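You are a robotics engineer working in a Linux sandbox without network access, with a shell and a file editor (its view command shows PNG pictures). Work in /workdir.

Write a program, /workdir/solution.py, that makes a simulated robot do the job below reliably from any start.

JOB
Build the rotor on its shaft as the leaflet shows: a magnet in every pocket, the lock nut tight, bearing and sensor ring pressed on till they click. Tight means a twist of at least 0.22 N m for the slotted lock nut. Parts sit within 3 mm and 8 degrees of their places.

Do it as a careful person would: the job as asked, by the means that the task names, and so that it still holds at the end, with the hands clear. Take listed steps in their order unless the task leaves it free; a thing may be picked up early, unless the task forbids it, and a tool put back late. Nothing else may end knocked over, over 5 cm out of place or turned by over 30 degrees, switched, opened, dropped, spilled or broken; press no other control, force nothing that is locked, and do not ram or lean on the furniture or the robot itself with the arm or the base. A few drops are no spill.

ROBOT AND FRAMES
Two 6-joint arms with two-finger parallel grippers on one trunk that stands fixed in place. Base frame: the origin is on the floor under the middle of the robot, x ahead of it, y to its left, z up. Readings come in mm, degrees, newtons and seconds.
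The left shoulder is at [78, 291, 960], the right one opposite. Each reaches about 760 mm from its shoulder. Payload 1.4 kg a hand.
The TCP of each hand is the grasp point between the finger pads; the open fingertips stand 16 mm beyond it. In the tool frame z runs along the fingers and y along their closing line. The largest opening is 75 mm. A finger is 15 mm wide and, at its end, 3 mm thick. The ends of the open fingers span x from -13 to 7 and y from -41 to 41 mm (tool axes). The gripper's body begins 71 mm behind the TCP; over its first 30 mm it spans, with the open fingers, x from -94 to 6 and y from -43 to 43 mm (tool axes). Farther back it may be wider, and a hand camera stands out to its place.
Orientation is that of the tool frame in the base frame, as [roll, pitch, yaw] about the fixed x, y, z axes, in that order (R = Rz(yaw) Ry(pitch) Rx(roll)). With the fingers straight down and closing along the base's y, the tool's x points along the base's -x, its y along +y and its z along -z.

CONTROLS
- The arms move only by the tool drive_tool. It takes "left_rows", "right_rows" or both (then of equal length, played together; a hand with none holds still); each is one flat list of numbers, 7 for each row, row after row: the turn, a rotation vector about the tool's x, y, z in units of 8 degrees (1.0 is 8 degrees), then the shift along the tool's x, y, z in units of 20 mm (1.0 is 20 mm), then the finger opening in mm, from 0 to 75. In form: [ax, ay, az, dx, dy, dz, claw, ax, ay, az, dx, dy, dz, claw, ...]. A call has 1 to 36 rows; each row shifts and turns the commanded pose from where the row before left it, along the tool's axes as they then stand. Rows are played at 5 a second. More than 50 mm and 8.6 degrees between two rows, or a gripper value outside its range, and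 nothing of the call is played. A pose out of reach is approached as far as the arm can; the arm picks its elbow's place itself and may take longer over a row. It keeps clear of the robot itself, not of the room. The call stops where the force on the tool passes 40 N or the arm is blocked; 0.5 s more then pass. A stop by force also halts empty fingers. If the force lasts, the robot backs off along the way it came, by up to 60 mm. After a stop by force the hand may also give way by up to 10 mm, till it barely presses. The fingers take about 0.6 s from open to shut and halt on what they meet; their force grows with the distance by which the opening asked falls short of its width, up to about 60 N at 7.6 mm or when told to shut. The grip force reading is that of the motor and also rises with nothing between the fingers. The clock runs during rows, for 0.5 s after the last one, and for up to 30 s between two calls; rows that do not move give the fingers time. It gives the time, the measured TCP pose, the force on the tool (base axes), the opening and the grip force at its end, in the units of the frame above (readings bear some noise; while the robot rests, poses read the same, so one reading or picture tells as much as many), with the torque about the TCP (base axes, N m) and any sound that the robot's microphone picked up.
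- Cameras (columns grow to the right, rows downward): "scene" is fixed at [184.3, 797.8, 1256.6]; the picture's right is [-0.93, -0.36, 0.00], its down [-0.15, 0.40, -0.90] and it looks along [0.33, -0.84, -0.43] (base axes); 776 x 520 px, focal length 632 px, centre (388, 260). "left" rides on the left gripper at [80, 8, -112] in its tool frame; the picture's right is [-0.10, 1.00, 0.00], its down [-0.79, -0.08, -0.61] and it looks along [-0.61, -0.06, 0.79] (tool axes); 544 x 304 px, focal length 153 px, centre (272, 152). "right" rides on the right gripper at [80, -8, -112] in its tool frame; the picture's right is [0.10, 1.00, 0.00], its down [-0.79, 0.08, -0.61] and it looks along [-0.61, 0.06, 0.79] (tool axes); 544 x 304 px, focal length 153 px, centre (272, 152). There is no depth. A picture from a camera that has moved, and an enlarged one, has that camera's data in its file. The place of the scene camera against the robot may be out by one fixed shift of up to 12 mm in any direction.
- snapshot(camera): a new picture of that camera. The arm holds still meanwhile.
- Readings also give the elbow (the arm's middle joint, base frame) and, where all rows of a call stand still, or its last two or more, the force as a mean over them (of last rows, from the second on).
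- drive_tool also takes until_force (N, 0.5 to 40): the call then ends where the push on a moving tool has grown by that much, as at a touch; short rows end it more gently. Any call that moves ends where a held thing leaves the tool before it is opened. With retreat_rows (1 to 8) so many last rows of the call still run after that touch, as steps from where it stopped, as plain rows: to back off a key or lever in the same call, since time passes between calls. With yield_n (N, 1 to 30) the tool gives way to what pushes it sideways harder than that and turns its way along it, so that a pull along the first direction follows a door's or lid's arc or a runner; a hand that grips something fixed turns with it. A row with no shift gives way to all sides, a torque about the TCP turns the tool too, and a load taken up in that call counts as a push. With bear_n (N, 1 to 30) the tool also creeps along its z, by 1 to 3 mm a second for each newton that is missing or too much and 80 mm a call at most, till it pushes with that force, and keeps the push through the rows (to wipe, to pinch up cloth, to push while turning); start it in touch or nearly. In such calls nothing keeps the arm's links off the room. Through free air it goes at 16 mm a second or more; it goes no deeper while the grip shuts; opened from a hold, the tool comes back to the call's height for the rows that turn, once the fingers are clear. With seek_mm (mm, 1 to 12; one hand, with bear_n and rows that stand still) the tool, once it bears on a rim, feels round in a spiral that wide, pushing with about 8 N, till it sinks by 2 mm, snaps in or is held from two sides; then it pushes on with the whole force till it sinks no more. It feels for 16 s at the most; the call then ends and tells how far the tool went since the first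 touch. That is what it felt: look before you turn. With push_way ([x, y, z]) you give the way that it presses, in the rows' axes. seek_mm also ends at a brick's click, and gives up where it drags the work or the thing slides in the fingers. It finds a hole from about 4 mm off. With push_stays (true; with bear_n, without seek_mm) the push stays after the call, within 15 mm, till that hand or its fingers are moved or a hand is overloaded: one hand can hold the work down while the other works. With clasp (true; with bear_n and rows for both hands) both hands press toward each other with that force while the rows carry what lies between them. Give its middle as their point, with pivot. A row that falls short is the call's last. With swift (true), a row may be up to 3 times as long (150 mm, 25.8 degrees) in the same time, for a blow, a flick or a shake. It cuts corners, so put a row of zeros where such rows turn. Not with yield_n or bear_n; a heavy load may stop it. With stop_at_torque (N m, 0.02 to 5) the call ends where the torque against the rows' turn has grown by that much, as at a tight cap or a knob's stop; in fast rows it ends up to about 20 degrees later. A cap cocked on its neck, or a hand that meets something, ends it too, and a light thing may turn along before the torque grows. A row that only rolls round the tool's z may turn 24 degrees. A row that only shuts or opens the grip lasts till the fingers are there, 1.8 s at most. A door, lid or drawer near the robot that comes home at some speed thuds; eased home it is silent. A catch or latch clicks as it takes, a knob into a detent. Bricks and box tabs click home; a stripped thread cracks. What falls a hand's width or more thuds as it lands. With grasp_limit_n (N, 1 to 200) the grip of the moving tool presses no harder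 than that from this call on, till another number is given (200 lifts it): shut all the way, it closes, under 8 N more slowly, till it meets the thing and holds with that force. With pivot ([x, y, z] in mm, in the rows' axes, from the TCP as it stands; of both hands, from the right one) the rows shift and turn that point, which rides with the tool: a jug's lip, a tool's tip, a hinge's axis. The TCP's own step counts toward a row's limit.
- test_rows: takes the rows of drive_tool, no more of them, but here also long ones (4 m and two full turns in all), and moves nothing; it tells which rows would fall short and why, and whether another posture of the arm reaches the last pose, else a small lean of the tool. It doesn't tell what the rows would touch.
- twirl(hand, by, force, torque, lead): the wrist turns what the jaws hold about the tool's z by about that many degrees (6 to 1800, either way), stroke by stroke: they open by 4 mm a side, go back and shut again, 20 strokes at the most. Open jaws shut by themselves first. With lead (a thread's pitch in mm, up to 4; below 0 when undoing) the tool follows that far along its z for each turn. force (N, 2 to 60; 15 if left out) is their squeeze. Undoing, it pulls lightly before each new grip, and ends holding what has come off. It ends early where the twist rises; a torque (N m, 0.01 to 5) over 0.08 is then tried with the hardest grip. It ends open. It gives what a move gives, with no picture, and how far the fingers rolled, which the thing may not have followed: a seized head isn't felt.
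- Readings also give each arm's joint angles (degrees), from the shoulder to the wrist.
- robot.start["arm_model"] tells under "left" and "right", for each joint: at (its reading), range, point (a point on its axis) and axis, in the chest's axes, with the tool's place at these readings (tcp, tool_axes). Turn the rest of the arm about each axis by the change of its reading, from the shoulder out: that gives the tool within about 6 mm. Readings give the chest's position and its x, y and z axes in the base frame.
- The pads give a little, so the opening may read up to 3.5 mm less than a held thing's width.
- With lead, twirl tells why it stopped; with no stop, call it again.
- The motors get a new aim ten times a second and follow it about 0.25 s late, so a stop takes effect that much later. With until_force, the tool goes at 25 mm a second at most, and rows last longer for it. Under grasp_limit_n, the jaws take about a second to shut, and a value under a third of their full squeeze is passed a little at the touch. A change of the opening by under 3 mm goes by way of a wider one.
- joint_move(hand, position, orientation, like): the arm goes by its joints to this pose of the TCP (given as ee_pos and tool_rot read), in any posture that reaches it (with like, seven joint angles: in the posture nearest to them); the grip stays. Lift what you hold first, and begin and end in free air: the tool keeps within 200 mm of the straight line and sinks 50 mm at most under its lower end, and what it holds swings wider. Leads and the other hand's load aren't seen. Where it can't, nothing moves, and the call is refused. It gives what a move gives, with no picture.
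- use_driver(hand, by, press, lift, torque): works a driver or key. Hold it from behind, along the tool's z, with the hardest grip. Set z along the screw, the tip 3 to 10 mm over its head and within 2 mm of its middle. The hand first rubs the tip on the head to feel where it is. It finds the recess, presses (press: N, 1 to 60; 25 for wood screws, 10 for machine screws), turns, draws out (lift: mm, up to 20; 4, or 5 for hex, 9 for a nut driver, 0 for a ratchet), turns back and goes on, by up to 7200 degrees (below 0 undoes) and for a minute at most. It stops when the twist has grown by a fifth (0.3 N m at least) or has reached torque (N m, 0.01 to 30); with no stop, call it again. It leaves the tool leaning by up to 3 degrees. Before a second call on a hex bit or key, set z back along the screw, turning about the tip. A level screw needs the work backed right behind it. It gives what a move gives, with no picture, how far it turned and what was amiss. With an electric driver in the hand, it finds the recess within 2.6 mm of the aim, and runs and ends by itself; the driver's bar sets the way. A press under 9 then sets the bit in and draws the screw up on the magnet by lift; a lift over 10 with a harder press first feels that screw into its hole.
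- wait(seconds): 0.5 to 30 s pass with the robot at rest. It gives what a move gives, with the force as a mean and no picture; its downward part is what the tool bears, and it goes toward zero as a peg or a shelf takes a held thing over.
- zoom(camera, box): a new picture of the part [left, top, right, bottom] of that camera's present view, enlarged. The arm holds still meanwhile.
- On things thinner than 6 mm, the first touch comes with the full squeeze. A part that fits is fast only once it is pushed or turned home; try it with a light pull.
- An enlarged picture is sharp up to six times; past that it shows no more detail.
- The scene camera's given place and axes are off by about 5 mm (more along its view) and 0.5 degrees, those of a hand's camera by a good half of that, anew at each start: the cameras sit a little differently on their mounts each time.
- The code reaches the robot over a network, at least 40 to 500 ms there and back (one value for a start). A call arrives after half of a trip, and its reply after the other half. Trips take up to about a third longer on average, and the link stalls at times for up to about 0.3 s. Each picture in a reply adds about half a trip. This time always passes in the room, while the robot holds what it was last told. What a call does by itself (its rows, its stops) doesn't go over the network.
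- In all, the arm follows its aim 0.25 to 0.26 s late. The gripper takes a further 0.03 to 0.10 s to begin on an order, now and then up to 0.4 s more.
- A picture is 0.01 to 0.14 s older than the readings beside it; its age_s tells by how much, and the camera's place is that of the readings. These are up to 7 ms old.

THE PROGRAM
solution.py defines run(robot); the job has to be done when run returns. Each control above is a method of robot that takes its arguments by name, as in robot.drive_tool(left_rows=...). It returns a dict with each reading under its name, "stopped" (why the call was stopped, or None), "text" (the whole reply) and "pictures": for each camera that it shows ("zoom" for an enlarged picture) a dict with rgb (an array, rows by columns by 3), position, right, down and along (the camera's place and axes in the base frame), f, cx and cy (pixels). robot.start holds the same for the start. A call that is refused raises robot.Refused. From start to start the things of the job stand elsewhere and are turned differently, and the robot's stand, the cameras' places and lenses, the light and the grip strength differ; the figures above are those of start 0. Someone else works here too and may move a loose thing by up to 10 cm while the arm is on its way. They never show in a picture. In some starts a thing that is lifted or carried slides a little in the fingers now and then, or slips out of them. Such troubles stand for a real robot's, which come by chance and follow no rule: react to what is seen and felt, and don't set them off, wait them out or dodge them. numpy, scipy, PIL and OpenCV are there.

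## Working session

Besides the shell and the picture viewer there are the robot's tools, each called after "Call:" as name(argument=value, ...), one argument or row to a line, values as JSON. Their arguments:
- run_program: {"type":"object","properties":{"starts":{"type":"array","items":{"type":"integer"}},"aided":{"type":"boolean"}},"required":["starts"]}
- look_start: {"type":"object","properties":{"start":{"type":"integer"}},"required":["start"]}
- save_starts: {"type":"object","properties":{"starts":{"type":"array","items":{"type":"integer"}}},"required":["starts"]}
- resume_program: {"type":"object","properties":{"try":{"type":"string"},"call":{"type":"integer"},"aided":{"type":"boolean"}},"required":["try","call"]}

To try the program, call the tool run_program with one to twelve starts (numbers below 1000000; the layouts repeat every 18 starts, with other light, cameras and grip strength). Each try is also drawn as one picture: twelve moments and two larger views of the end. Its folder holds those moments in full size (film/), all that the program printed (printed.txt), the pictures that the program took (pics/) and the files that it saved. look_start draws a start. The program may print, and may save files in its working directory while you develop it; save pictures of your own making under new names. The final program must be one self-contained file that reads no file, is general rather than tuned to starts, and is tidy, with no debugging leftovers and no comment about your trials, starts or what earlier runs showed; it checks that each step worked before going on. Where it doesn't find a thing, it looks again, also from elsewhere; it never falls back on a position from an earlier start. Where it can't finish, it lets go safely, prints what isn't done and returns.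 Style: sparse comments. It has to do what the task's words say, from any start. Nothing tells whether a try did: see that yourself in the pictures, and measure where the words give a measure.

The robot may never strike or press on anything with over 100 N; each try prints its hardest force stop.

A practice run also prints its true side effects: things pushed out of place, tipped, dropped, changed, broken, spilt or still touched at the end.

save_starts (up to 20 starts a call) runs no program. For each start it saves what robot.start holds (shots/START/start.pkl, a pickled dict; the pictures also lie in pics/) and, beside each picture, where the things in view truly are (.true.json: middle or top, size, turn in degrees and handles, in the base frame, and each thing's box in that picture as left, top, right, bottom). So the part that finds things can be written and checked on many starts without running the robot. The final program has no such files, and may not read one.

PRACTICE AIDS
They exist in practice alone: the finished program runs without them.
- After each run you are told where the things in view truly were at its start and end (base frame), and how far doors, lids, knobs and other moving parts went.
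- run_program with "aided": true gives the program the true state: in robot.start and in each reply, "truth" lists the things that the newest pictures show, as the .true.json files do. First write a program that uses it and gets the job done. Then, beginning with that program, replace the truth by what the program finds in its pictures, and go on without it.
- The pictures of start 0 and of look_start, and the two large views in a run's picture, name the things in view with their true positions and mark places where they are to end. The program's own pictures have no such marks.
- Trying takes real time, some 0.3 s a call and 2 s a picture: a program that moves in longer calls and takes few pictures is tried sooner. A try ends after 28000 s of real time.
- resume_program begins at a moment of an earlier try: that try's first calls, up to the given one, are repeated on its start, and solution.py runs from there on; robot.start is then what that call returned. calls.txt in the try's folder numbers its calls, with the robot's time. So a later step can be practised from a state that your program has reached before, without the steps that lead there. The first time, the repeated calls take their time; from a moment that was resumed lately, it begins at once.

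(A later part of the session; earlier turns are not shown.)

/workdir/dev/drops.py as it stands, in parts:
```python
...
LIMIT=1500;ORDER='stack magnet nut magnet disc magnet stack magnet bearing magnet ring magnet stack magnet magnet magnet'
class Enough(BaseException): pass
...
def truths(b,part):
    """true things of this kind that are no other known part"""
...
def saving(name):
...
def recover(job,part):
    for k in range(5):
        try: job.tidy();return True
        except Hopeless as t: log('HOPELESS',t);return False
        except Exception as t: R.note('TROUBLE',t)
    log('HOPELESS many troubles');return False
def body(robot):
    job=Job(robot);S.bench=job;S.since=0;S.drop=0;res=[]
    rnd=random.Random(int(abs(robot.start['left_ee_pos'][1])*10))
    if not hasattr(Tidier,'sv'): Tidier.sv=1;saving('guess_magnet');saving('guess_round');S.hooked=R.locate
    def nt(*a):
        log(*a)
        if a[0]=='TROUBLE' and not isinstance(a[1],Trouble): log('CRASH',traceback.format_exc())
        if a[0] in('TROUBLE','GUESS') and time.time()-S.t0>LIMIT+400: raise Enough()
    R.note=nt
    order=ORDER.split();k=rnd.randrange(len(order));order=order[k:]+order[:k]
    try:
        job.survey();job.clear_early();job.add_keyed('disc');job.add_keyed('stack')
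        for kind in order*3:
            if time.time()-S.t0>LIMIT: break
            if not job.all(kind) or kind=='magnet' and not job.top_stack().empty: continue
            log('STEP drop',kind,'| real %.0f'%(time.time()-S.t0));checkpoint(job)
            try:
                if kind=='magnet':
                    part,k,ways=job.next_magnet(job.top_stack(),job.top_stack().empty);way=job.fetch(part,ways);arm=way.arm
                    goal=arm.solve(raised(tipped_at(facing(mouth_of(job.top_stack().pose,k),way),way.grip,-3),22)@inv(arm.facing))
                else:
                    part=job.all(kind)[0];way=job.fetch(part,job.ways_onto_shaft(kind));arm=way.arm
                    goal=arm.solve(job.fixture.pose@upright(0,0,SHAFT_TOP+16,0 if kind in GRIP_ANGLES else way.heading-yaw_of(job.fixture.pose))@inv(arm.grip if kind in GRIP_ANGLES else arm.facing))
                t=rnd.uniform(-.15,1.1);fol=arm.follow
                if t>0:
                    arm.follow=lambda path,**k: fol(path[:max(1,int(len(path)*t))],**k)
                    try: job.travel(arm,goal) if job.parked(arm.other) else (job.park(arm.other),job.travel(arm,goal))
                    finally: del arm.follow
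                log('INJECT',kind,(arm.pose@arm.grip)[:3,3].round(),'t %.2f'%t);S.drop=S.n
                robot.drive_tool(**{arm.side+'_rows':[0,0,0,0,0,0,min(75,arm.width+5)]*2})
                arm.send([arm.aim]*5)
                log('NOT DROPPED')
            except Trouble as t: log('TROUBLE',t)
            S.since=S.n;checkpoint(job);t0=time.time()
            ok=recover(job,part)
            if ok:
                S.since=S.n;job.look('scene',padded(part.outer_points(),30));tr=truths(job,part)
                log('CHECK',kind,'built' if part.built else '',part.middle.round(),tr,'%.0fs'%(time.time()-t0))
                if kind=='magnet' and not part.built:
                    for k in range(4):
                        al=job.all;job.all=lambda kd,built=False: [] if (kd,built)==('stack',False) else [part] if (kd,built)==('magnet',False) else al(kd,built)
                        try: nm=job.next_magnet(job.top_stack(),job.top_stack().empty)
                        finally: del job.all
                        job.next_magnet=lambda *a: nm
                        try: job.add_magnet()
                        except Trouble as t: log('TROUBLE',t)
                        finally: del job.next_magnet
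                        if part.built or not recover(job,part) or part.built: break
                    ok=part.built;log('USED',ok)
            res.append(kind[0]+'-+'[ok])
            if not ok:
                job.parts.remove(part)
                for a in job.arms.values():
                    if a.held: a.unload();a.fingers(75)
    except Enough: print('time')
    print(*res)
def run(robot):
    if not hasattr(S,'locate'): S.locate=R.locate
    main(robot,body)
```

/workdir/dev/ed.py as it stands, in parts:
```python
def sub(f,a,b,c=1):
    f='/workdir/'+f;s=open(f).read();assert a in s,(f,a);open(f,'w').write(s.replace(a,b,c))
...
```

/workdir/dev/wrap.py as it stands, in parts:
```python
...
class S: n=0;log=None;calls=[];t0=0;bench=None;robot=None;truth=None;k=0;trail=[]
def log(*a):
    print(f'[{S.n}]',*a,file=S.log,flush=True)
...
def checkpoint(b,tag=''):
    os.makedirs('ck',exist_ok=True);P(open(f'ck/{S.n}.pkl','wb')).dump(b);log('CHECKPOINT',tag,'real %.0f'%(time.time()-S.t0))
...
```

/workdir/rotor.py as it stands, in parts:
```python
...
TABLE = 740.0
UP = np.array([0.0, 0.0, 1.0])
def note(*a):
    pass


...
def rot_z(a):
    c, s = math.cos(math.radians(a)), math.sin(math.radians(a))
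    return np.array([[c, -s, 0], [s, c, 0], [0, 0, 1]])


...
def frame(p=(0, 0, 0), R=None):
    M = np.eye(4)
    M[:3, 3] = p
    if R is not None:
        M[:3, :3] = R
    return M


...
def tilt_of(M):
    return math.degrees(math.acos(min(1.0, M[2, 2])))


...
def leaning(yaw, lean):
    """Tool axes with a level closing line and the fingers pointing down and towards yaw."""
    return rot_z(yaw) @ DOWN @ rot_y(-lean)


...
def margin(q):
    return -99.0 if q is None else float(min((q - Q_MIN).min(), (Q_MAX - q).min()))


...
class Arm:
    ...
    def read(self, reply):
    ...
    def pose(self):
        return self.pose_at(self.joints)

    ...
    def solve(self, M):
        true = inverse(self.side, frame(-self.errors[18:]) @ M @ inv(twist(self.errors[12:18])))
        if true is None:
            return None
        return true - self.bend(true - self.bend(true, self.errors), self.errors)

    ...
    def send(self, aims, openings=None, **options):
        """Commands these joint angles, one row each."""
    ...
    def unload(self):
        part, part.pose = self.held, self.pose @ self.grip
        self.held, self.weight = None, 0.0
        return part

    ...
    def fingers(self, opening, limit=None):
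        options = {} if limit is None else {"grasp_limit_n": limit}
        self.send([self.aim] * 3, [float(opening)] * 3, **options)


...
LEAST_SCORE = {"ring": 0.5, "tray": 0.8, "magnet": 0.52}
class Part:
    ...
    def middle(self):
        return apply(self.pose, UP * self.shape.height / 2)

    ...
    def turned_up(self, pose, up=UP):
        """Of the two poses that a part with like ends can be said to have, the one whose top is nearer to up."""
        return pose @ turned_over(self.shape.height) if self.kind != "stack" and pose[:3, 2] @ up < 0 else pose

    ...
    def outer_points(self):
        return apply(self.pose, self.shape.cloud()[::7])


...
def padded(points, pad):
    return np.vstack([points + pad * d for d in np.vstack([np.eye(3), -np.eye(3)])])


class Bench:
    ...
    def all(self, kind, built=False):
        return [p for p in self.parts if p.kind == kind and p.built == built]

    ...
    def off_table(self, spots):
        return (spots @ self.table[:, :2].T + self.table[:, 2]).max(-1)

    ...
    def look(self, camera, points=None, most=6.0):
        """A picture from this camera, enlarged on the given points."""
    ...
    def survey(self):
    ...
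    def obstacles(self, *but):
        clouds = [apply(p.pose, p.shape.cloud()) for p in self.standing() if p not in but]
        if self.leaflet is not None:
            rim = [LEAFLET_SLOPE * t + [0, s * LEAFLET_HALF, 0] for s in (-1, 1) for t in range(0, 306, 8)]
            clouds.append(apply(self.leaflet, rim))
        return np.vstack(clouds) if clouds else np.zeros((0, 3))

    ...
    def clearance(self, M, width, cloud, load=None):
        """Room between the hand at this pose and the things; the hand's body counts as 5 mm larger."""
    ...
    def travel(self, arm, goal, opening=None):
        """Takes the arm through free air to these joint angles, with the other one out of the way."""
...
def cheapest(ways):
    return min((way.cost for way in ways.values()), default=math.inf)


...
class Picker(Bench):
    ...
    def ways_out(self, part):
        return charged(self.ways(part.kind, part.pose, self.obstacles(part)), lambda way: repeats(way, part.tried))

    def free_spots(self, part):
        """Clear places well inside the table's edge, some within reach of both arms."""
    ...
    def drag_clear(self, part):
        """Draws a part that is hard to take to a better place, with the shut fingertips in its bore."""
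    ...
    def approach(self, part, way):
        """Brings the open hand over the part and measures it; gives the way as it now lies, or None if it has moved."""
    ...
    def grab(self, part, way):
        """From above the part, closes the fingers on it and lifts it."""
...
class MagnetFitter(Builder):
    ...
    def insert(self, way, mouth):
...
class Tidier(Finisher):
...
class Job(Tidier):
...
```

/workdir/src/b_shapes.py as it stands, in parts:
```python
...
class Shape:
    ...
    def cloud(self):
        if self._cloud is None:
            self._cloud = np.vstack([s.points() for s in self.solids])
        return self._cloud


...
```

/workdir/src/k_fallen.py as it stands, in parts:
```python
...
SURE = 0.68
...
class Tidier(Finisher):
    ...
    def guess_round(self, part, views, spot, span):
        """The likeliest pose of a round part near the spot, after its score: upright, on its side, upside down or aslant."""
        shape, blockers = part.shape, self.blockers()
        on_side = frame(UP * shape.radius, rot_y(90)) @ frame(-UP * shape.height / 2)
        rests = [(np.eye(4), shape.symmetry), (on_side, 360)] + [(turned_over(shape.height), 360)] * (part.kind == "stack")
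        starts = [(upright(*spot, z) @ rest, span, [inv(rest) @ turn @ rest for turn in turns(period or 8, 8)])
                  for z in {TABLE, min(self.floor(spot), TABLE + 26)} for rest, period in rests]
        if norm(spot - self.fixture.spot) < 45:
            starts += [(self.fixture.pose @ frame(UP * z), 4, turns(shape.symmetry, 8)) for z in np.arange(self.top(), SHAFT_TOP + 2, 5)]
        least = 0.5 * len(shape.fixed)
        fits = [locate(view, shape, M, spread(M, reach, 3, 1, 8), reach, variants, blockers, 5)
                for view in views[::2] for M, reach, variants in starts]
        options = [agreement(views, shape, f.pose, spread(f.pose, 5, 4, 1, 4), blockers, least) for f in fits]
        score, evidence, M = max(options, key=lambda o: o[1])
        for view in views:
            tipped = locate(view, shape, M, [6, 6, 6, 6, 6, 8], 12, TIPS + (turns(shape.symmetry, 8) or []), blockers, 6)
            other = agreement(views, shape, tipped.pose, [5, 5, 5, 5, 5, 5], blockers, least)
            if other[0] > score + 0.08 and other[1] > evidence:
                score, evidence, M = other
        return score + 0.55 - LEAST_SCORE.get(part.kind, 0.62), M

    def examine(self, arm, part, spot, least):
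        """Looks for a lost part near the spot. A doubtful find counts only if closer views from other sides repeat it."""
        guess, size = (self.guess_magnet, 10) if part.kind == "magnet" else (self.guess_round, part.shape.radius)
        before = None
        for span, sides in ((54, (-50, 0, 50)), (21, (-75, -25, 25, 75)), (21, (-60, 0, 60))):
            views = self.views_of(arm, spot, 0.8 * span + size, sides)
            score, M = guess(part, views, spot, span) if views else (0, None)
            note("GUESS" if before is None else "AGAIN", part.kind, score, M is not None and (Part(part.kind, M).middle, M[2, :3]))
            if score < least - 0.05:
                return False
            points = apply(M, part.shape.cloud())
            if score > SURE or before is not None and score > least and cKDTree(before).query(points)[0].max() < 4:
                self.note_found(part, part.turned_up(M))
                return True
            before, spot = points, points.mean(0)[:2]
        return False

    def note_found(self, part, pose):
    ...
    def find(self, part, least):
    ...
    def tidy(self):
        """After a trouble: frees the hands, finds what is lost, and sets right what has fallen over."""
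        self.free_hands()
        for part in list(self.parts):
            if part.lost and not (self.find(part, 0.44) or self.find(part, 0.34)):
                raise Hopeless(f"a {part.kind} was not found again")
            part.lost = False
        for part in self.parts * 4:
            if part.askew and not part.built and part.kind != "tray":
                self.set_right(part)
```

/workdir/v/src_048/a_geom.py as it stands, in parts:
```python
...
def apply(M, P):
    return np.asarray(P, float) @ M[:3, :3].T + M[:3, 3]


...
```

```bash
cd /workdir; cat src/h_build.py src/i_magnets.py src/j_nut.py
```

```text
# ---------------------------------------------------------------- discs and stacks

COLLAR = 51.0
KEY_TOP = 113.0
LEDGES = [SHAFT_TOP, 142.0, 131.0, 116.0, KEY_TOP]
SLACK = {"disc": 3.0, "stack": 3.0, "nut": 2.5, "bearing": 1.3, "ring": 0.7}


class Builder(Picker):

    def built(self):
        return [p for p in self.parts if p.built]

    def top_stack(self):
        return max(self.all("stack", True), key=lambda p: p.pose[2, 3])

    def top(self):
        """Height above the table at which the next part will sit."""
        return COLLAR + sum(p.shape.height for p in self.built() if p.kind in ("disc", "stack"))

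    def drop(self, way):
        """How far above its seat a part must be let go for the hand to clear the shaft's end."""
        room = 72 / math.cos(math.radians(way.lean)) + way.grip.height - 3
        return max(0.0, SHAFT_TOP - self.top() - room)

    def ways_onto_shaft(self, kind):
        seat = self.fixture.pose @ frame((0, 0, self.top()))
        ways = self.ways(kind, seat, self.obstacles(*self.built()), SHAFT_TOP + 16 - self.top())
        return charged(ways, lambda way: (min(0, way.lean - 25) / 20) ** 2 + (self.drop(way) / 17) ** 2)

    def see_shaft(self, arm, part=None):
        """The fixture's pose as this hand sees it now; a held part is measured in the same picture."""
        shape, top = FIXTURE, self.top()
        points = circle(48, 14, step=20)[:, :3]
        capped = top > KEY_TOP and not (part and part.kind == "disc")
        if capped:
            body = Cylinder(29, COLLAR, top)
            shape = Shape([FIXTURE.fixed, circle(29, top, step=2), circle(29, top - 8, step=2)],
                          FIXTURE.solids + [body], FIXTURE.round_solids + [body])
            points = np.vstack([circle(29, top - 14, step=15)[:, :3], [0, 0, SHAFT_TOP]])
        points = apply(self.fixture.pose, points)
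        if arm.held:
            arm.held.pose = arm.pose @ arm.grip
        if arm.held or part:
            points = np.vstack([points, (arm.held or part).outer_points()])
        view = self.look(arm.side, padded(points, 5))
        if arm.held:
            self.check_hold(arm, view, 6)
        covered = [p for p in self.built() if capped and p.kind in ("disc", "stack", "magnet")]
        fit = locate(view, shape, self.fixture.pose, [3, 3, 2, 0.3, 0.3, 0.5], 6, None, self.blockers(self.fixture, *covered))
        return (fit.pose if fit.score > 0.5 else self.fixture.pose), view

    def measure(self, arm, part):
        """How high a part that was let go sits on the shaft, and the fixture's pose as seen with it."""
        F, view = self.see_shaft(arm, part)
        prior, sigma = F @ inv(self.fixture.pose) @ part.pose, [0.5, 0.5, 4, 0.4, 0.4, 5]
        fit = locate(view, part.shape, prior, sigma, 4, turns(90, 6) if part.kind == "nut" else None, self.blockers(part), 6)
        if fit.score < 0.45:
            return None, F
        part.pose = self.fixture.pose @ inv(F) @ fit.pose
        return (inv(F) @ fit.pose)[2, 3], F

    def thread_on(self, arm, until):
        """Works the held part down over the shaft's steps, to below this height; gives the fixture's pose for it."""
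        kind, foot = arm.held.kind, arm.grip[:3, 3]
        turn = upright(0, 0, 0, 0 if kind in GRIP_ANGLES else yaw_of(inv(self.fixture.pose) @ arm.pose @ arm.grip))
        twists, pushes = itertools.cycle([-5, 5, -10, 10]), itertools.cycle([2.5, 4.5, 7.0])
        for k in range(24):
            F = self.see_shaft(arm)[0] @ turn
            at = inv(F) @ arm.held.pose
            height, off = at[2, 3], at[:3, 3] * [1, 1, 0]
            note("at", untwist(at))
            if height < until:
                return F @ upright(0, 0, 0, yaw_of(at))
            if height > SHAFT_TOP - 1 and k > 8:
                break
            resting = min(abs(height - z) for z in LEDGES) < 1.0
            if height > SHAFT_TOP + 1 and k < 4 and (norm(off) > SLACK[kind] or tilt_of(at) > 2):
                self.steer(arm, F @ frame((0, 0, SHAFT_TOP + 4)) @ inv(arm.grip), foot, SLACK[kind] / 2)
            elif resting and height < KEY_TOP + 1:
                arm.move(F @ upright(0, 0, KEY_TOP - 7, next(twists)) @ inv(arm.grip), 2)
            elif resting:
                push = F[:3, :3] @ (-off * (1 + next(pushes) / max(norm(off), 0.3)) - 6 * UP)
                arm.follow([arm.joints + arm.step_for(foot, push)], 1.5, learn=False)
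            elif kind == "ring":
                arm.lower(foot, height - until + 3)
            else:
                below = max(until - 4, next(z for z in (137, 123, 106) if z < height - 3))
                arm.move(F @ frame((0, 0, below)) @ inv(arm.grip), 5, learn=False)
        raise Trouble(f"a {kind} does not go down the shaft")

    def add_keyed(self, kind):
        ways_in = self.ways_onto_shaft(kind)
        plans = {p: paired(self.ways_out(p), ways_in) for p in self.all(kind)}
        part = min(plans, key=lambda p: plans[p].cost if plans[p] else math.inf)
        way = self.fetch(part, ways_in)
        arm, seat = way.arm, self.top()
        self.travel(arm, arm.solve(self.fixture.pose @ frame((0, 0, SHAFT_TOP + 16)) @ inv(arm.grip)))
        F = self.thread_on(arm, max(KEY_TOP - 4, seat + 1))
        arm.move(F @ frame((0, 0, seat + self.drop(way))) @ inv(arm.grip), 8, learn=False)
        self.let_go(arm, 75)
        part.pose, part.built = self.fixture.pose @ frame((0, 0, seat)), True
        arm.rise(25)
        height, _ = self.measure(arm, part)
        note("SEAT", seat, height)
        if height is None or height > seat + 1.8:
            part.built = False
            part.lose()
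            raise Trouble(f"a {kind} is not seen on its seat")
        part.pose = self.fixture.pose @ frame((0, 0, seat))


# ---------------------------------------------------------------- magnets

TIPPED = rot_y(8)  # a magnet enters with its leading edge lowest
# where that edge lands, along and across the hand's heading, and how far it is dragged; 0 is the pocket's far wall
ENTRIES = [(-3.4, 0, -1), (-3.4, 0, 2), (-5.8, 0, -1), (-3.8, 0.5, 1), (-3.8, -0.5, 1), (-1, 0, 5), (-8, 0, -1),
           (-3.4, 1.0, 1), (-3.4, -1.0, 1)]
POCKET_TOP = Shape([outline(rectangle(-2.5, 2.5, -8.5, 8.5), 0, 0, 0.9, 1.0)], [])


def leading_edge(grip):
    return np.array([(MAGNET_SIZE[:2].sum() - grip.width) / 2, 0.0, 0.0])


def tipped_at(mouth, grip, x, y=0.0):
    return mouth @ frame(leading_edge(grip) + [x, y, 0], TIPPED) @ frame(-leading_edge(grip))


def mouth_of(stack_pose, k):
    return stack_pose @ upright(0, 0, SHAPES["stack"].height, POCKET_ANGLES[k]) @ frame((POCKET_RADIUS, 0, 0))


class MagnetFitter(Builder):

    def ways_into_pocket(self, mouth):
        def stance(at, grip):
            return tipped_at(raised(at, -6), grip, -0.5), grip.width + (4 if grip is FACE_GRIP else 0), -0.6

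        ways = self.ways("magnet", mouth, self.obstacles(), 30, stance)
        return charged(ways, lambda way: (min(0, way.lean - 25) / 20) ** 2 + repeats(way, self.top_stack().tried))

    def next_magnet(self, stack, pockets):
        """The magnet and pocket to do next, such that the later ones are left with suitable magnets too."""
        mouths = [mouth_of(stack.pose, k) for k in pockets]
        if self.all("stack"):
            mouths += [raised(mouth_of(stack.pose, k), stack.shape.height) for k in range(6)]
        magnets = self.all("magnet")
        ways_out, ways_in = [self.ways_out(m) for m in magnets], [self.ways_into_pocket(m) for m in mouths]
        plans = [[paired(out, into) for out in ways_out] for into in ways_in]
        costs = np.array([[plan.cost if plan else 60 for plan in row] for row in plans])
        pairs = [(i, j) for i, j in zip(*linear_sum_assignment(costs)) if i < len(pockets)]
        i, j = min(pairs, key=lambda p: costs[p] + (20 if plans[p[0]][p[1]] and self.parked(plans[p[0]][p[1]].pick.arm) else 0))
        return magnets[j], pockets[i], ways_in[i]

    def add_magnet(self):
        stack = self.top_stack()
        magnet, k, ways_in = self.next_magnet(stack, stack.empty)
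        way = self.fetch(magnet, ways_in)
        self.insert(way, facing(mouth_of(stack.pose, k), way))
        magnet.pose = raised(mouth_of(stack.pose, k), -MAGNET_SIZE[2])
        if not self.filled(way.arm, stack, k):
            magnet.lose()
            raise Trouble("a magnet missed its pocket")
        self.note_filled(magnet, stack, k)

    def note_filled(self, magnet, stack, k):
        magnet.pose, magnet.built = raised(mouth_of(stack.pose, k), -MAGNET_SIZE[2]), True
        stack.empty.remove(k)

    def filled(self, arm, stack, k):
        """Whether a magnet's light top lies flush in this pocket."""
        inside = np.array([(x, y, 0) for x in (-1, 0, 1) for y in range(-6, 7, 2)])
        for q in [None] + list(self.lookouts(arm))[::-1]:
            if q is not None:
                self.travel(arm, q)
            eye = self.lens[arm.side]
            eye.camera, blockers = arm.pose @ arm.mount, [(FIXTURE, self.fixture.pose), (HandShape(arm.width), arm.pose)]
            if eye.blocked(apply(mouth_of(stack.pose, k), inside), blockers, 1.5).mean() > 0.3:
                continue
            view = self.look(arm.side, padded(stack.outer_points(), 8))
            fit = locate(view, stack.shape, stack.pose, [5, 5, 5, 0.5, 0.5, 2], 6, None, blockers)
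            if fit.score < 0.5:
                continue
            mouth = mouth_of(fit.pose, k)
            light, face = (np.median(view.sample(view.rgb, view.project(P[~view.blocked(P, blockers)])))
                           for P in (apply(mouth, inside), apply(fit.pose, circle(26.8, 26)[:, :3])))
            top = refine([view], POCKET_TOP, mouth, mouth, [0.4, 0.4, 0.4, 0.3, 0.3, 1.5], blockers, (3, 2, 2))
            note("filled", light / face, top.score)
            return light > 0.6 * face and top.score > 0.5
        raise Trouble("a pocket cannot be seen")

    def see_pocket(self, arm, mouth):
        """The pocket's mouth as this hand sees it now."""
        stack, magnet = self.top_stack(), arm.held
        magnet.pose = arm.pose @ arm.grip
        view = self.look(arm.side, padded(np.vstack([magnet.outer_points(), stack.outer_points()]), 3))
        fit = locate(view, stack.shape, stack.pose, [5, 5, 5, 0.5, 0.5, 2], 6, None, self.blockers(stack))
        if fit.score < 0.45:
            raise Trouble("the stack is not seen under the magnet")
        return fit.pose @ inv(stack.pose) @ mouth

    def insert(self, way, mouth):
        arm, tried = way.arm, self.top_stack().tried
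        tried.append(way)
        self.travel(arm, arm.solve(raised(tipped_at(mouth, way.grip, -3), 22) @ inv(arm.facing)))
        self.check_hold(arm)
        seen = self.see_pocket(arm, mouth)
        for *aim, end in ENTRIES:
            seen = self.enter(way, mouth, seen, aim, end)
            depth = -apply(inv(seen) @ arm.pose @ arm.facing, leading_edge(way.grip))[2]
            note(" seen", untwist(inv(seen) @ arm.pose @ arm.facing))
            if depth > 3:
                break
            arm.follow([arm.joints + arm.step_for(arm.grip[:3, 3], UP * (4 + depth))], 4)
        else:
            raise Trouble("a magnet does not go into its pocket")
        tried.pop()
        self.let_go(arm, way.grip.width + 6)
        arm.rise(28)

    def enter(self, way, mouth, seen, aim, end):
        """Lands the held magnet's leading edge in the pocket and drags it in; gives the mouth as last seen."""
        arm = way.arm
        edge = apply(arm.facing, leading_edge(way.grip))

        def at():
            return apply(inv(seen) @ arm.pose, edge) - leading_edge(way.grip)

        def above(height):
            return frame(-arm.drift(edge)[0] * height) @ tipped_at(seen, way.grip, *aim) @ inv(arm.facing)

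        arm.move(above(7), 8)
        seen = self.see_pocket(arm, mouth)
        note(" hover", at())
        for _ in range(5):
            height = at()[2]
            miss = apply(above(np.clip(height, 2.5, 8)), edge) - apply(arm.pose, edge)
            turn = -yaw_of(inv(seen) @ arm.pose @ arm.facing)
            if (abs(miss @ seen[:3, :2]) < [1.5, 0.5]).all() and abs(turn) < 1.5 and height > 0.7:
                break
            arm.trim(edge, miss, turn)
            note(" trim", at())
        for _ in range(3):
            if at()[2] > 0.3:
                arm.lower(edge, at()[2] + 2.5)
        note(" touch", at())
        for reach in (end + 1.5, end + 4.5, end + 8):
            x, y, z = at()
            steps = [arm.step_for(edge, seen[:3, :3] @ [reach - x, -y, depth - z]) for depth in (min(z, 0) - 3, -11)]
            arm.follow(arm.joints + steps, 2, abs(steps[-1]) > 0.01, learn=False)
            note(" drag", at())
            if at()[2] < -4.5 or at()[0] > end:
                break
        return self.see_pocket(arm, mouth)


# ---------------------------------------------------------------- lock nut, bearing and sensor ring

THREAD_START = 124.5
TURNING_GRIP = GRIPS["nut"]._replace(height=4.5)
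TIGHT = 0.55  # N m as read from the motors, well clear of their friction
SEATS = {"bearing": 132.0, "ring": 143.3}


class Finisher(MagnetFitter):
    tight = False

    def sweep(self, arm, lean, rise=12):
        """The widest range of headings through which this hand can turn the nut clockwise."""
        cloud, runs = self.obstacles(*self.built()), [[]]
        out = bearing_from(arm.side, self.fixture.spot)
        for heading in out + np.arange(90, -91, -5):
            M = upright(*self.fixture.spot, TABLE + self.top(), heading) @ hand_on(TURNING_GRIP, lean)
            qs = [arm.solve(raised(M, dz)) for dz in (0, rise)]
            if min(map(margin, qs)) > 4 and min(q[2] for q in qs) > 47 and self.clearance(M, 44, cloud) > 3:
                runs[-1].append(heading)
            else:
                runs.append([])
        run = max(runs, key=len)
        return (run[0], run[-1]) if run else (out, out)

    def ways_onto_end(self, kind, height):
        seat = self.fixture.pose @ frame((0, 0, height))
        ways = self.ways(kind, seat, self.obstacles(*self.built()), SHAFT_TOP + 16 - height)
        return {key: way for key, way in ways.items() if way.lean <= 40}

    def bring_over_shaft(self, way):
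        arm = way.arm
        self.travel(arm, arm.solve(raised(facing(self.fixture.pose, way), SHAFT_TOP + 12) @ inv(arm.facing)))

    def swing(self, way, F, height, first, last):
        """Takes the fingers round the shaft's axis from one heading to another."""
        arm = way.arm
        path = [arm.solve(upright(*F[:2, 3], F[2, 3] + height, heading) @ hand_on(TURNING_GRIP, way.lean))
                for heading in np.linspace(first, last, int(abs(first - last) / 5) + 2)]
        arm.follow([q for q in path if q is not None], learn=False, ease=0.2)

    def turning_way(self):
        ways = [Way(0, arm, lean, TURNING_GRIP, 0) for arm in self.arms.values() for lean in range(15, 41, 5)]
        return max(ways, key=lambda way: -np.diff(self.sweep(way.arm, way.lean))[0] - 1.5 * abs(way.lean - 25))

    def start_nut(self):
        """Sets the nut on its thread and gives it a first turn."""
        nut = self.all("nut")[0]
        ways = self.ways_onto_end("nut", THREAD_START)
        sweeps = {key: self.sweep(way.arm, way.lean, 45) for key, way in ways.items()}
        ways = {key: way._replace(cost=way.cost + ((way.lean - 25) / 15) ** 2) for key, way in ways.items()
                if sweeps[key][0] - sweeps[key][1] >= 40}
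        way = self.fetch(nut, ways)
        first, last = self.sweep(way.arm, way.lean, 45)
        first = min(first, (first + last) / 2 + 30)
        self.bring_over_shaft(way._replace(heading=first))
        F = self.thread_on(way.arm, THREAD_START + 1.5)
        self.swing(way, F, THREAD_START - 4.5, first, last)
        self.let_go(way.arm, TURNING_GRIP.opening)
        nut.pose, nut.built = self.fixture.pose @ frame((0, 0, THREAD_START)), True
        way.arm.rise(40)

    def stroke(self, way, F, height, steps):
        """Turns the gripped nut from heading to heading; tells where it ended and whether the nut is tight."""
        arm, twists = way.arm, []
        for a, b in itertools.pairwise(steps):
            with contextlib.suppress(Stopped):
                self.swing(way, F, height - 0.5, a, b)
            twists.append(arm.torque)
            note("torque", arm.torque, arm.width)
            if arm.width < 24:
                break
            if twists[-1] > TIGHT or (len(twists) > 2 and min(twists[-3:]) > 0.7 * TIGHT):
                arm.ease()
                return b, True
        return b, False

    def tighten_nut(self):
        """Runs the nut down with a light grip, and then turns it in short steps till the twist is high."""
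        nut, way = self.all("nut", True)[0], self.turning_way()
        arm, (first, last) = way.arm, self.sweep(way.arm, way.lean)
        note("TURN", arm.side, way.lean, first, last)
        end = (first + last) / 2
        start = upright(*nut.pose[:3, 3], end) @ hand_on(TURNING_GRIP, way.lean)
        self.travel(arm, arm.solve(raised(start, 40)), TURNING_GRIP.opening)
        height, F = self.measure(arm, nut)
        arm.move(F @ inv(self.fixture.pose) @ start)
        for _ in range(int(3000 / (first - last)) + 3):
            self.swing(way, F, height or THREAD_START, end, first)
            height, F = self.measure(arm, nut)
            note("NUT", height)
            if height is None:
                raise Trouble("the nut is not seen on its thread")
            near = height - self.top() < (first - last) / 360 + 0.5
            arm.fingers(0, 60 if near else 14)
            steps = np.linspace(first, last, math.ceil((first - last) / 20) + 1 if near else 2)
            end, tight = self.stroke(way, F, height, steps)
            arm.fingers(TURNING_GRIP.opening)
            if tight:
                height, _ = self.measure(arm, nut)
                note("NUT", height)
                arm.rise(45)
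                self.tight = height is not None and height < self.top() + 1.2
                if self.tight:
                    return
                break
        raise Trouble("the nut does not come tight")

    def press_on(self, kind):
        part, seat = self.all(kind)[0], SEATS[kind]
        ways = charged(self.ways_onto_end(kind, seat), lambda way: ((way.lean - 15) / 10) ** 2)
        way = self.fetch(part, ways)
        arm = way.arm
        self.bring_over_shaft(way)
        arm.clicked = False
        self.thread_on(arm, seat + 6)
        for force in (13, 18, 25, 32):
            arm.press(arm.grip[:3, 3], force)
            note("PRESSED", force, arm.clicked)
            if arm.clicked:
                break
        self.let_go(arm, way.grip.opening)
        height, _ = self.measure(arm, part)
        note("SEAT", height)
        arm.rise(35)
        if not arm.clicked and (height is None or height > seat + 0.8):
            part.lose()
            raise Trouble(f"the {kind} does not click home")
        part.pose, part.built = self.fixture.pose @ frame((0, 0, seat)), True
```

```bash
cd /workdir; python3 - <<'E'
import sys;sys.path.insert(0,'dev')
from ed import *
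sub('src/k_fallen.py','''        before = None
        for span''','''        before, earlier = None, 0
        for span''')
sub('src/k_fallen.py','''            if score < least - 0.05:
                return False
            points = apply(M, part.shape.cloud())
            if score > SURE or before is not None and score > least and cKDTree(before).query(points)[0].max() < 4:
                self.note_found(part, part.turned_up(M))
                return True
            before, spot = points, points.mean(0)[:2]
''','''            if score < least - 0.06:
                return False
            points = apply(M, part.shape.cloud())
            if score > SURE or earlier and score + earlier > 2 * least and cKDTree(before).query(points)[0].max() < 4:
                self.note_found(part, part.turned_up(M))
                return True
            before, earlier, spot = points, score, points.mean(0)[:2]
''')
sub('src/k_fallen.py','''        return score + 0.55 - LEAST_SCORE.get(part.kind, 0.62), M
''','''        return (score + 0.55 - LEAST_SCORE.get(part.kind, 0.62)) * (self.off_table(Part(part.kind, M).spot) < 0), M
''')
sub('src/k_fallen.py','''"GUESS" if before is None else''','''"GUESS" if not earlier else''')
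sub('src/k_fallen.py','''self.find(part, 0.44) or self.find(part, 0.34)''','''self.find(part, 0.43) or self.find(part, 0.35)''')
E
sh dev/build.sh; grep -n "def bareness" -A32 src/d_survey.py | head -60; cat src/a_geom.py | sed -n 1,172p
```

```text
32:def bareness(view):
33-    """For each cell of the plan: 1 if the picture shows bare table there, -1 if something else, 0 if it is hidden."""
34-    P = np.dstack([GRID, np.full(GRID.shape[:2], TABLE)])
35-    uv = view.project(P)
36-    seen = view.inside(uv)
37-    seen[seen] = ~view.blocked(P[seen], view.blockers, 5)
38-    return np.where(view.sample(tinted(tint_map(view), ["table"]), uv) > 0.5, 1, -1) * seen
39-
40-
41-def find_table(views):
42-    """The table's edges as lines whose normals point outwards."""
43-    votes = np.array([bareness(view) for view in views])
44-    bare = cv2.erode(((votes.min(0) >= 0) & (votes.max(0) > 0)).astype(np.uint8), np.ones((3, 3), np.uint8))
45-    _, labels, stats, _ = cv2.connectedComponentsWithStats(bare)
46-    areas = stats[:, cv2.CC_STAT_AREA] * (np.arange(len(stats)) > 0)
47-    return ConvexHull(GRID[areas[labels] > 0.1 * areas.max()]).equations
48-
49-
50-def annulus_mean(plan, inner, outer):
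51-    k = np.arange(-int(outer / CELL), int(outer / CELL) + 1) * CELL
52-    r = np.hypot(*np.meshgrid(k, k))
53-    kernel = ((r >= inner) & (r <= outer)).astype(np.float32)
54-    return cv2.filter2D(plan, -1, kernel / kernel.sum(), borderType=cv2.BORDER_CONSTANT)
55-
56-
57-def peaks(score, least, apart, most=5):
58-    places = []
59-    while len(places) < most and score.max() > least:
60-        places.append(GRID[np.unravel_index(score.argmax(), score.shape)])
61-        score = score * (norm(GRID - places[-1], axis=2) >= apart)
62-    return places
63-
64-
"""Builds the rotor on its shaft: disc, stack, magnets, stack, magnets, disc, nut, bearing, ring.

Lengths are in mm, angles in degrees. Parts are located by fitting their edges in the pictures.
"""
import collections
import contextlib
import itertools
import math

import cv2
import numpy as np
from numpy.linalg import inv, norm
from scipy.optimize import least_squares, linear_sum_assignment
from scipy.spatial import ConvexHull, cKDTree
from scipy.spatial.transform import Rotation

TABLE = 740.0
UP = np.array([0.0, 0.0, 1.0])


def note(*a):
    pass


class Trouble(Exception):
    """A step did not work out."""


class Hopeless(Exception):
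    """The job cannot be finished."""


class Stopped(Trouble):
    """The robot ended a move early."""


# ---------------------------------------------------------------- geometry

def rot_x(a):
    c, s = math.cos(math.radians(a)), math.sin(math.radians(a))
    return np.array([[1, 0, 0], [0, c, -s], [0, s, c]])


def rot_y(a):
    c, s = math.cos(math.radians(a)), math.sin(math.radians(a))
    return np.array([[c, 0, s], [0, 1, 0], [-s, 0, c]])


def rot_z(a):
    c, s = math.cos(math.radians(a)), math.sin(math.radians(a))
    return np.array([[c, -s, 0], [s, c, 0], [0, 0, 1]])


def rot(v):
    return cv2.Rodrigues(np.radians(np.asarray(v, float)))[0]


def rotvec(R):
    return Rotation.from_matrix(R).as_rotvec(degrees=True)


def frame(p=(0, 0, 0), R=None):
    M = np.eye(4)
    M[:3, 3] = p
    if R is not None:
        M[:3, :3] = R
    return M


def upright(x, y, z, yaw=0.0):
    return frame((x, y, z), rot_z(yaw))


def twist(x):
    return frame(x[:3], rot(x[3:6]))


def untwist(M):
    return np.r_[M[:3, 3], rotvec(M[:3, :3])]


def apply(M, P):
    return np.asarray(P, float) @ M[:3, :3].T + M[:3, 3]


def raised(M, dz):
    return frame((0, 0, dz)) @ M


def yaw_of(M):
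    return math.degrees(math.atan2(M[1, 0] - M[0, 1], M[0, 0] + M[1, 1]))


def tilt_of(M):
    return math.degrees(math.acos(min(1.0, M[2, 2])))


def headed(grip):
    """A frame in the tool's axes, turned about its z till its x is along the hand's heading."""
    return grip @ upright(0, 0, 0, math.degrees(math.atan2(-grip[1, 0], grip[1, 1])))


def lattice(*axes):
    return np.array(list(itertools.product(*axes)), float)


def wrap(a, period=360.0):
    return (a + period / 2) % period - period / 2


def between(A, B, t):
    return A @ twist(untwist(inv(A) @ B) * t)


# ---------------------------------------------------------------- kinematics

DOWN = np.diag([-1.0, 1.0, -1.0])
SHOULDER = {"left": np.array([60.0, 300.0, 960.0]), "right": np.array([60.0, -300.0, 960.0])}
WRIST_TO_TCP = np.array([44.0, 0.0, 166.3])
UPPER_ARM, FOREARM, WRIST_LINK = 264.0, np.array([245.0, 0.0, 60.0]), 74.0
Q_MIN = np.array([-100.0, -88.0, 26.0, -88.0, -88.0, -118.0])
Q_MAX = np.array([100.0, 118.0, 170.0, 88.0, 88.0, 118.0])


def leaning(yaw, lean):
    """Tool axes with a level closing line and the fingers pointing down and towards yaw."""
    return rot_z(yaw) @ DOWN @ rot_y(-lean)


def links(side, q):
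    """Shoulder, elbow, first and second wrist joint, and the tool's pose."""
    swing, pitch = rot_z(q[0]), rot_y(q[1] + q[2] + q[3] - 180)
    shoulder = SHOULDER[side] + swing[:, 0] * 20
    elbow = shoulder + swing @ rot_y(q[1])[:, 2] * UPPER_ARM
    knuckle = elbow + swing @ rot_y(q[1] + q[2] - 90) @ FOREARM
    wrist = knuckle - swing @ pitch[:, 2] * WRIST_LINK
    R = swing @ pitch @ rot_x(q[4]) @ rot_z(q[5]) @ DOWN
    return shoulder, elbow, knuckle, wrist, frame(wrist + R @ WRIST_TO_TCP, R)


def forward(side, q):
    return links(side, q)[4]


def inverse(side, M):
    w = M[:3, 3] - M[:3, :3] @ WRIST_TO_TCP - SHOULDER[side]
    swing = math.degrees(math.atan2(w[1], w[0]))
    R = rot_z(-swing) @ M[:3, :3] @ DOWN
    pitch = math.atan2(R[0, 2], R[2, 2])
    x = math.hypot(w[0], w[1]) - 20 + WRIST_LINK * math.sin(pitch)
    z = w[2] + WRIST_LINK * math.cos(pitch)
    fore = math.hypot(FOREARM[0], FOREARM[2])
    c = (x * x + z * z - UPPER_ARM ** 2 - fore ** 2) / (2 * UPPER_ARM * fore)
    if abs(c) > 1:
        return None
    bend = math.acos(c)
    q2 = math.atan2(x, z) - math.atan2(fore * math.sin(bend), UPPER_ARM + fore * c)
    q3 = bend + math.atan2(FOREARM[2], FOREARM[0])
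    q5 = -math.asin(max(-1.0, min(1.0, R[1, 2])))
    q6 = math.atan2(R[1, 0], R[1, 1])
    return np.degrees([math.radians(swing), q2, q3, pitch + math.pi - q2 - q3, q5, q6])


def margin(q):
    return -99.0 if q is None else float(min((q - Q_MIN).min(), (Q_MAX - q).min()))


def bearing_from(side, p):
    d = np.asarray(p)[:2] - SHOULDER[side][:2]
    return math.degrees(math.atan2(d[1], d[0]))
```

```bash
cd /workdir; python3 - <<'E'
s=open('dev/drops.py').read()
i=s.index('def body(robot):');j=s.index('def run(robot):')
body='''def body(robot):
    job=Job(robot);S.bench=job;S.since=0;S.drop=0;res=[]
    rnd=random.Random(int(abs(robot.start['left_ee_pos'][1])*10))
    if not hasattr(Tidier,'sv'): Tidier.sv=1;saving('guess_magnet');saving('guess_round');S.hooked=R.locate
    def nt(*a):
        log(*a)
        if a[0]=='TROUBLE' and not isinstance(a[1],Trouble): log('CRASH',traceback.format_exc())
        if a[0] in('TROUBLE','GUESS') and time.time()-S.t0>LIMIT+400: raise Enough()
    R.note=nt
    order=[(w.split(':')[0],int(w.split(':')[1])) for w in ORDER.split()];k=rnd.randrange(len(order));order=order[k:]+order[:k]
    try:
        job.survey()
        for kind,tilt in order*3:
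            if time.time()-S.t0>LIMIT: break
            if not job.all(kind): continue
            log('STEP drop',kind,tilt,'| real %.0f'%(time.time()-S.t0));checkpoint(job)
            part=min(job.all(kind),key=lambda p:cheapest(job.ways_out(p)))
            try:
                for _ in range(4):
                    job.drag_clear(part)
                    way=job.approach(part,min(job.ways_out(part).values(),key=lambda w:w.cost-w.lean/8))
                    if way: break
                job.grab(part,way);arm=way.arm;cloud=job.obstacles();opts=[]
                load=apply(arm.grip,part.shape.cloud()[::23])
                for sp,hd,ln,ro in itertools.product(job.free_spots(part),range(-90,91,15),range(20,111,10),range(-180,180,15)):
                    M=frame((0,0,0),leaning(hd,ln)@rot_z(ro));M[:3,3]=np.r_[sp,TABLE+75]-apply(M@arm.grip,UP*part.shape.height/2)
                    e=abs(tilt_of(M@arm.grip)-tilt)
                    if e<25 and margin(arm.solve(M))>4 and job.clearance(M,75,cloud,load)>12: opts.append((e/5+rnd.random()*2+abs(M[2,1])*3,M))
                M=min(opts,key=lambda o:o[0])[1]
                job.travel(arm,arm.solve(M))
                log('INJECT',kind,(arm.pose@arm.grip)[:3,3].round(),'tilt %.0f'%tilt_of(arm.pose@arm.grip));S.drop=S.n
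                robot.drive_tool(**{arm.side+'_rows':[0,0,0,0,0,0,75]*3})
                arm.send([arm.aim]*5,[0.0]*5)
                log('NOT DROPPED')
            except Exception as t: R.note('TROUBLE',t)
            S.since=S.n;checkpoint(job);t0=time.time()
            ok=recover(job,part)
            if ok:
                S.since=S.n;job.look('scene',padded(part.outer_points(),30));tr=truths(job,part)
                log('CHECK',kind,part.middle.round(),tr,'%.0fs'%(time.time()-t0))
            res.append(kind[0]+'-+'[ok])
            if not ok:
                job.parts.remove(part)
                for a in job.arms.values():
                    if a.held: a.unload();a.fingers(75)
    except Enough: print('time')
    print(*res)
'''
s=s[:i]+body+s[j:]
import re
s=re.sub(r"LIMIT=1500;ORDER=.*","LIMIT=1200;ORDER='stack:160 nut:90 stack:90 bearing:90 ring:150 stack:160 nut:160 disc:100 ring:90'",s)
open('dev/flips.py','w').write(s)
E
cp dev/flips.py solution.py
```

```text
(no output)
```

Call:
run_program(
  starts=[133,135,136,139],
  aided=true,
)

```text
start 133: the program ran to its end; ended at 1171 s after 562 calls; force stops 0; side effects: none; picture: runs/050_start133/film.png
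truly, at the start (base frame, mm): balance disc middle [622.0, 77.0, 744.0], turned 114.0 degrees; lamination stack middle [420.0, -60.0, 753.0], turned 3.0 degrees; magnet blank middle [487.0, 174.0, 756.0], turned -15.0 degrees; magnet blank middle [474.0, 128.0, 756.0], turned -15.0 degrees; magnet blank middle [462.0, 82.0, 756.0], turned -15.0 degrees; magnet blank middle [533.0, 162.0, 756.0], turned -15.0 degrees; magnet blank middle [521.0, 115.0, 756.0], turned -15.0 degrees; magnet blank middle [508.0, 69.0, 756.0], turned -15.0 degrees; lamination stack middle [614.0, -259.0, 753.0], turned 155.0 degrees; magnet blank middle [382.0, -218.0, 756.0], turned -30.0 degrees; magnet blank middle [359.0, -260.0, 756.0], turned -30.0 degrees; magnet blank middle [335.0, -302.0, 756.0], turned -30.0 degrees; magnet blank middle [424.0, -242.0, 756.0], turned -30.0 degrees; magnet blank middle [400.0, -284.0, 756.0], turned -30.0 degrees; magnet blank middle [377.0, -326.0, 756.0], turned -30.0 degrees; balance disc middle [368.0, -418.0, 744.0], turned 124.0 degrees
truly, at the end (base frame, mm): balance disc middle [622.0, 77.0, 744.0], turned 114.0 degrees; lamination stack middle [402.0, -109.0, 753.0], turned 1.0 degrees; magnet blank middle [487.0, 174.0, 756.0], turned -15.0 degrees; magnet blank middle [474.0, 128.0, 756.0], turned -15.0 degrees; magnet blank middle [462.0, 82.0, 756.0], turned -15.0 degrees; magnet blank middle [533.0, 162.0, 756.0], turned -15.0 degrees; magnet blank middle [521.0, 115.0, 756.0], turned -15.0 degrees; magnet blank middle [508.0, 69.0, 756.0], turned -15.0 degrees; lamination stack middle [614.0, -259.0, 753.0], turned 155.0 degrees; magnet blank middle [382.0, -218.0, 756.0], turned -30.0 degrees; magnet blank middle [359.0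, -260.0, 756.0], turned -30.0 degrees; magnet blank middle [335.0, -302.0, 756.0], turned -30.0 degrees; magnet blank middle [424.0, -242.0, 756.0], turned -30.0 degrees; magnet blank middle [400.0, -284.0, 756.0], turned -30.0 degrees; magnet blank middle [377.0, -326.0, 756.0], turned -30.0 degrees; balance disc middle [507.0, -183.0, 744.0], turned 166.0 degrees
b+ r+ s+ n+ d+ r+
calls 562 real 1217 in calls 967

start 135: the program ran to its end; ended at 1493 s after 670 calls; force stops 0; side effects: none; picture: runs/050_start135/film.png
truly, at the start (base frame, mm): balance disc middle [552.0, 304.0, 744.0], turned 51.0 degrees; lamination stack middle [365.0, -14.0, 753.0], turned 68.0 degrees; magnet blank middle [391.0, 214.0, 756.0], turned 8.0 degrees; magnet blank middle [398.0, 167.0, 756.0], turned 8.0 degrees; magnet blank middle [405.0, 119.0, 756.0], turned 8.0 degrees; magnet blank middle [439.0, 221.0, 756.0], turned 8.0 degrees; magnet blank middle [446.0, 173.0, 756.0], turned 8.0 degrees; magnet blank middle [452.0, 126.0, 756.0], turned 8.0 degrees; lamination stack middle [579.0, 54.0, 753.0], turned -74.0 degrees; magnet blank middle [400.0, -131.0, 756.0], turned 3.0 degrees; magnet blank middle [402.0, -179.0, 756.0], turned 3.0 degrees; magnet blank middle [405.0, -227.0, 756.0], turned 3.0 degrees; magnet blank middle [448.0, -129.0, 756.0], turned 3.0 degrees; magnet blank middle [450.0, -177.0, 756.0], turned 3.0 degrees; magnet blank middle [453.0, -225.0, 756.0], turned 3.0 degrees; balance disc middle [534.0, -140.0, 744.0], turned 71.0 degrees
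truly, at the end (base frame, mm): balance disc middle [471.0, -356.0, 744.0], turned 112.0 degrees; lamination stack middle [376.0, -29.0, 753.0], turned -175.0 degrees; magnet blank middle [391.0, 214.0, 756.0], turned 8.0 degrees; magnet blank middle [398.0, 167.0, 756.0], turned 8.0 degrees; magnet blank middle [405.0, 119.0, 756.0], turned 8.0 degrees; magnet blank middle [439.0, 221.0, 756.0], turned 8.0 degrees; magnet blank middle [446.0, 173.0, 756.0], turned 8.0 degrees; magnet blank middle [452.0, 126.0, 756.0], turned 8.0 degrees; lamination stack middle [579.0, 54.0, 753.0], turned -74.0 degrees; magnet blank middle [400.0, -131.0, 756.0], turned 3.0 degrees; magnet blank middle [402.0, -179.0, 756.0], turned 3.0 degrees; magnet blank middle [405.0, -227.0, 756.0], turned 3.0 degrees; magnet blank middle [448.0, -129.0, 756.0], turned 3.0 degrees; magnet blank middle [450.0, -177.0, 756.0], turned 3.0 degrees; magnet blank middle [453.0, -225.0, 756.0], turned 3.0 degrees; balance disc middle [534.0, -140.0, 744.0], turned 71.0 degrees
time
n+ d+ r+ s+ n+ s+ b+ r+ s+ n+ d+ r+ s+
calls 670 real 1603 in calls 1258

start 136: the program ran to its end; ended at 1601 s after 711 calls; force stops 0; side effects: none; picture: runs/050_start136/film.png
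truly, at the start (base frame, mm): balance disc middle [472.0, 287.0, 744.0], turned -76.0 degrees; lamination stack middle [562.0, 216.0, 753.0], turned 18.0 degrees; magnet blank middle [435.0, 134.0, 756.0], turned -14.0 degrees; magnet blank middle [423.0, 87.0, 756.0], turned -14.0 degrees; magnet blank middle [411.0, 41.0, 756.0], turned -14.0 degrees; magnet blank middle [482.0, 122.0, 756.0], turned -14.0 degrees; magnet blank middle [470.0, 75.0, 756.0], turned -14.0 degrees; magnet blank middle [458.0, 29.0, 756.0], turned -14.0 degrees; lamination stack middle [629.0, -313.0, 753.0], turned 39.0 degrees; magnet blank middle [457.0, -276.0, 756.0], turned 18.0 degrees; magnet blank middle [472.0, -321.0, 756.0], turned 18.0 degrees; magnet blank middle [487.0, -367.0, 756.0], turned 18.0 degrees; magnet blank middle [503.0, -261.0, 756.0], turned 18.0 degrees; magnet blank middle [518.0, -307.0, 756.0], turned 18.0 degrees; magnet blank middle [533.0, -352.0, 756.0], turned 18.0 degrees; balance disc middle [696.0, -442.0, 744.0], turned -166.0 degrees
truly, at the end (base frame, mm): balance disc middle [569.0, 295.0, 744.0], turned -76.0 degrees; lamination stack middle [562.0, 216.0, 753.0], turned 18.0 degrees; magnet blank middle [435.0, 134.0, 756.0], turned -14.0 degrees; magnet blank middle [423.0, 87.0, 756.0], turned -14.0 degrees; magnet blank middle [411.0, 41.0, 756.0], turned -14.0 degrees; magnet blank middle [482.0, 122.0, 756.0], turned -14.0 degrees; magnet blank middle [470.0, 75.0, 756.0], turned -14.0 degrees; magnet blank middle [458.0, 29.0, 756.0], turned -14.0 degrees; lamination stack middle [356.0, 372.0, 753.0], turned 8.0 degrees; magnet blank middle [457.0, -276.0, 756.0], turned 18.0 degrees; magnet blank middle [472.0, -321.0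, 756.0], turned 18.0 degrees; magnet blank middle [487.0, -367.0, 756.0], turned 18.0 degrees; magnet blank middle [503.0, -261.0, 756.0], turned 18.0 degrees; magnet blank middle [518.0, -307.0, 756.0], turned 18.0 degrees; magnet blank middle [533.0, -352.0, 756.0], turned 18.0 degrees; balance disc middle [696.0, -442.0, 744.0], turned -166.0 degrees
time
d+ r+ s+ n+ s+
calls 711 real 1621 in calls 1262

start 139: the program ran to its end; ended at 1483 s after 594 calls; force stops 0; side effects: none; picture: runs/050_start139/film.png
truly, at the start (base frame, mm): balance disc middle [357.0, 338.0, 744.0], turned 77.0 degrees; lamination stack middle [664.0, 131.0, 753.0], turned 20.0 degrees; magnet blank middle [490.0, 253.0, 756.0], turned 29.0 degrees; magnet blank middle [513.0, 211.0, 756.0], turned 29.0 degrees; magnet blank middle [536.0, 169.0, 756.0], turned 29.0 degrees; magnet blank middle [532.0, 276.0, 756.0], turned 29.0 degrees; magnet blank middle [555.0, 234.0, 756.0], turned 29.0 degrees; magnet blank middle [578.0, 192.0, 756.0], turned 29.0 degrees; lamination stack middle [394.0, -30.0, 753.0], turned -39.0 degrees; magnet blank middle [454.0, -177.0, 756.0], turned 5.0 degrees; magnet blank middle [458.0, -225.0, 756.0], turned 5.0 degrees; magnet blank middle [462.0, -273.0, 756.0], turned 5.0 degrees; magnet blank middle [501.0, -173.0, 756.0], turned 5.0 degrees; magnet blank middle [506.0, -221.0, 756.0], turned 5.0 degrees; magnet blank middle [510.0, -268.0, 756.0], turned 5.0 degrees; balance disc middle [533.0, -396.0, 744.0], turned -6.0 degrees
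truly, at the end (base frame, mm): balance disc middle [382.0, 322.0, 744.0], turned -146.0 degrees; lamination stack middle [664.0, 131.0, 753.0], turned 20.0 degrees; magnet blank middle [490.0, 253.0, 756.0], turned 29.0 degrees; magnet blank middle [513.0, 211.0, 756.0], turned 29.0 degrees; magnet blank middle [536.0, 169.0, 756.0], turned 29.0 degrees; magnet blank middle [532.0, 276.0, 756.0], turned 29.0 degrees; magnet blank middle [555.0, 234.0, 756.0], turned 29.0 degrees; magnet blank middle [578.0, 192.0, 756.0], turned 29.0 degrees; lamination stack middle [341.0, -185.0, 753.0], turned 100.0 degrees; magnet blank middle [455.0, -174.0, 756.0], turned 5.0 degrees; magnet blank middle [459.0, -222.0, 756.0], turned 5.0 degrees; magnet blank middle [463.0, -270.0, 756.0], turned 5.0 degrees; magnet blank middle [503.0, -171.0, 756.0], turned 5.0 degrees; magnet blank middle [507.0, -218.0, 756.0], turned 5.0 degrees; magnet blank middle [511.0, -266.0, 756.0], turned 5.0 degrees; balance disc middle [533.0, -396.0, 744.0], turned -6.0 degrees
n+ s+ b+ r+ s+ n+ d+ r+ s+ n+ s+
calls 594 real 1535 in calls 1255
```

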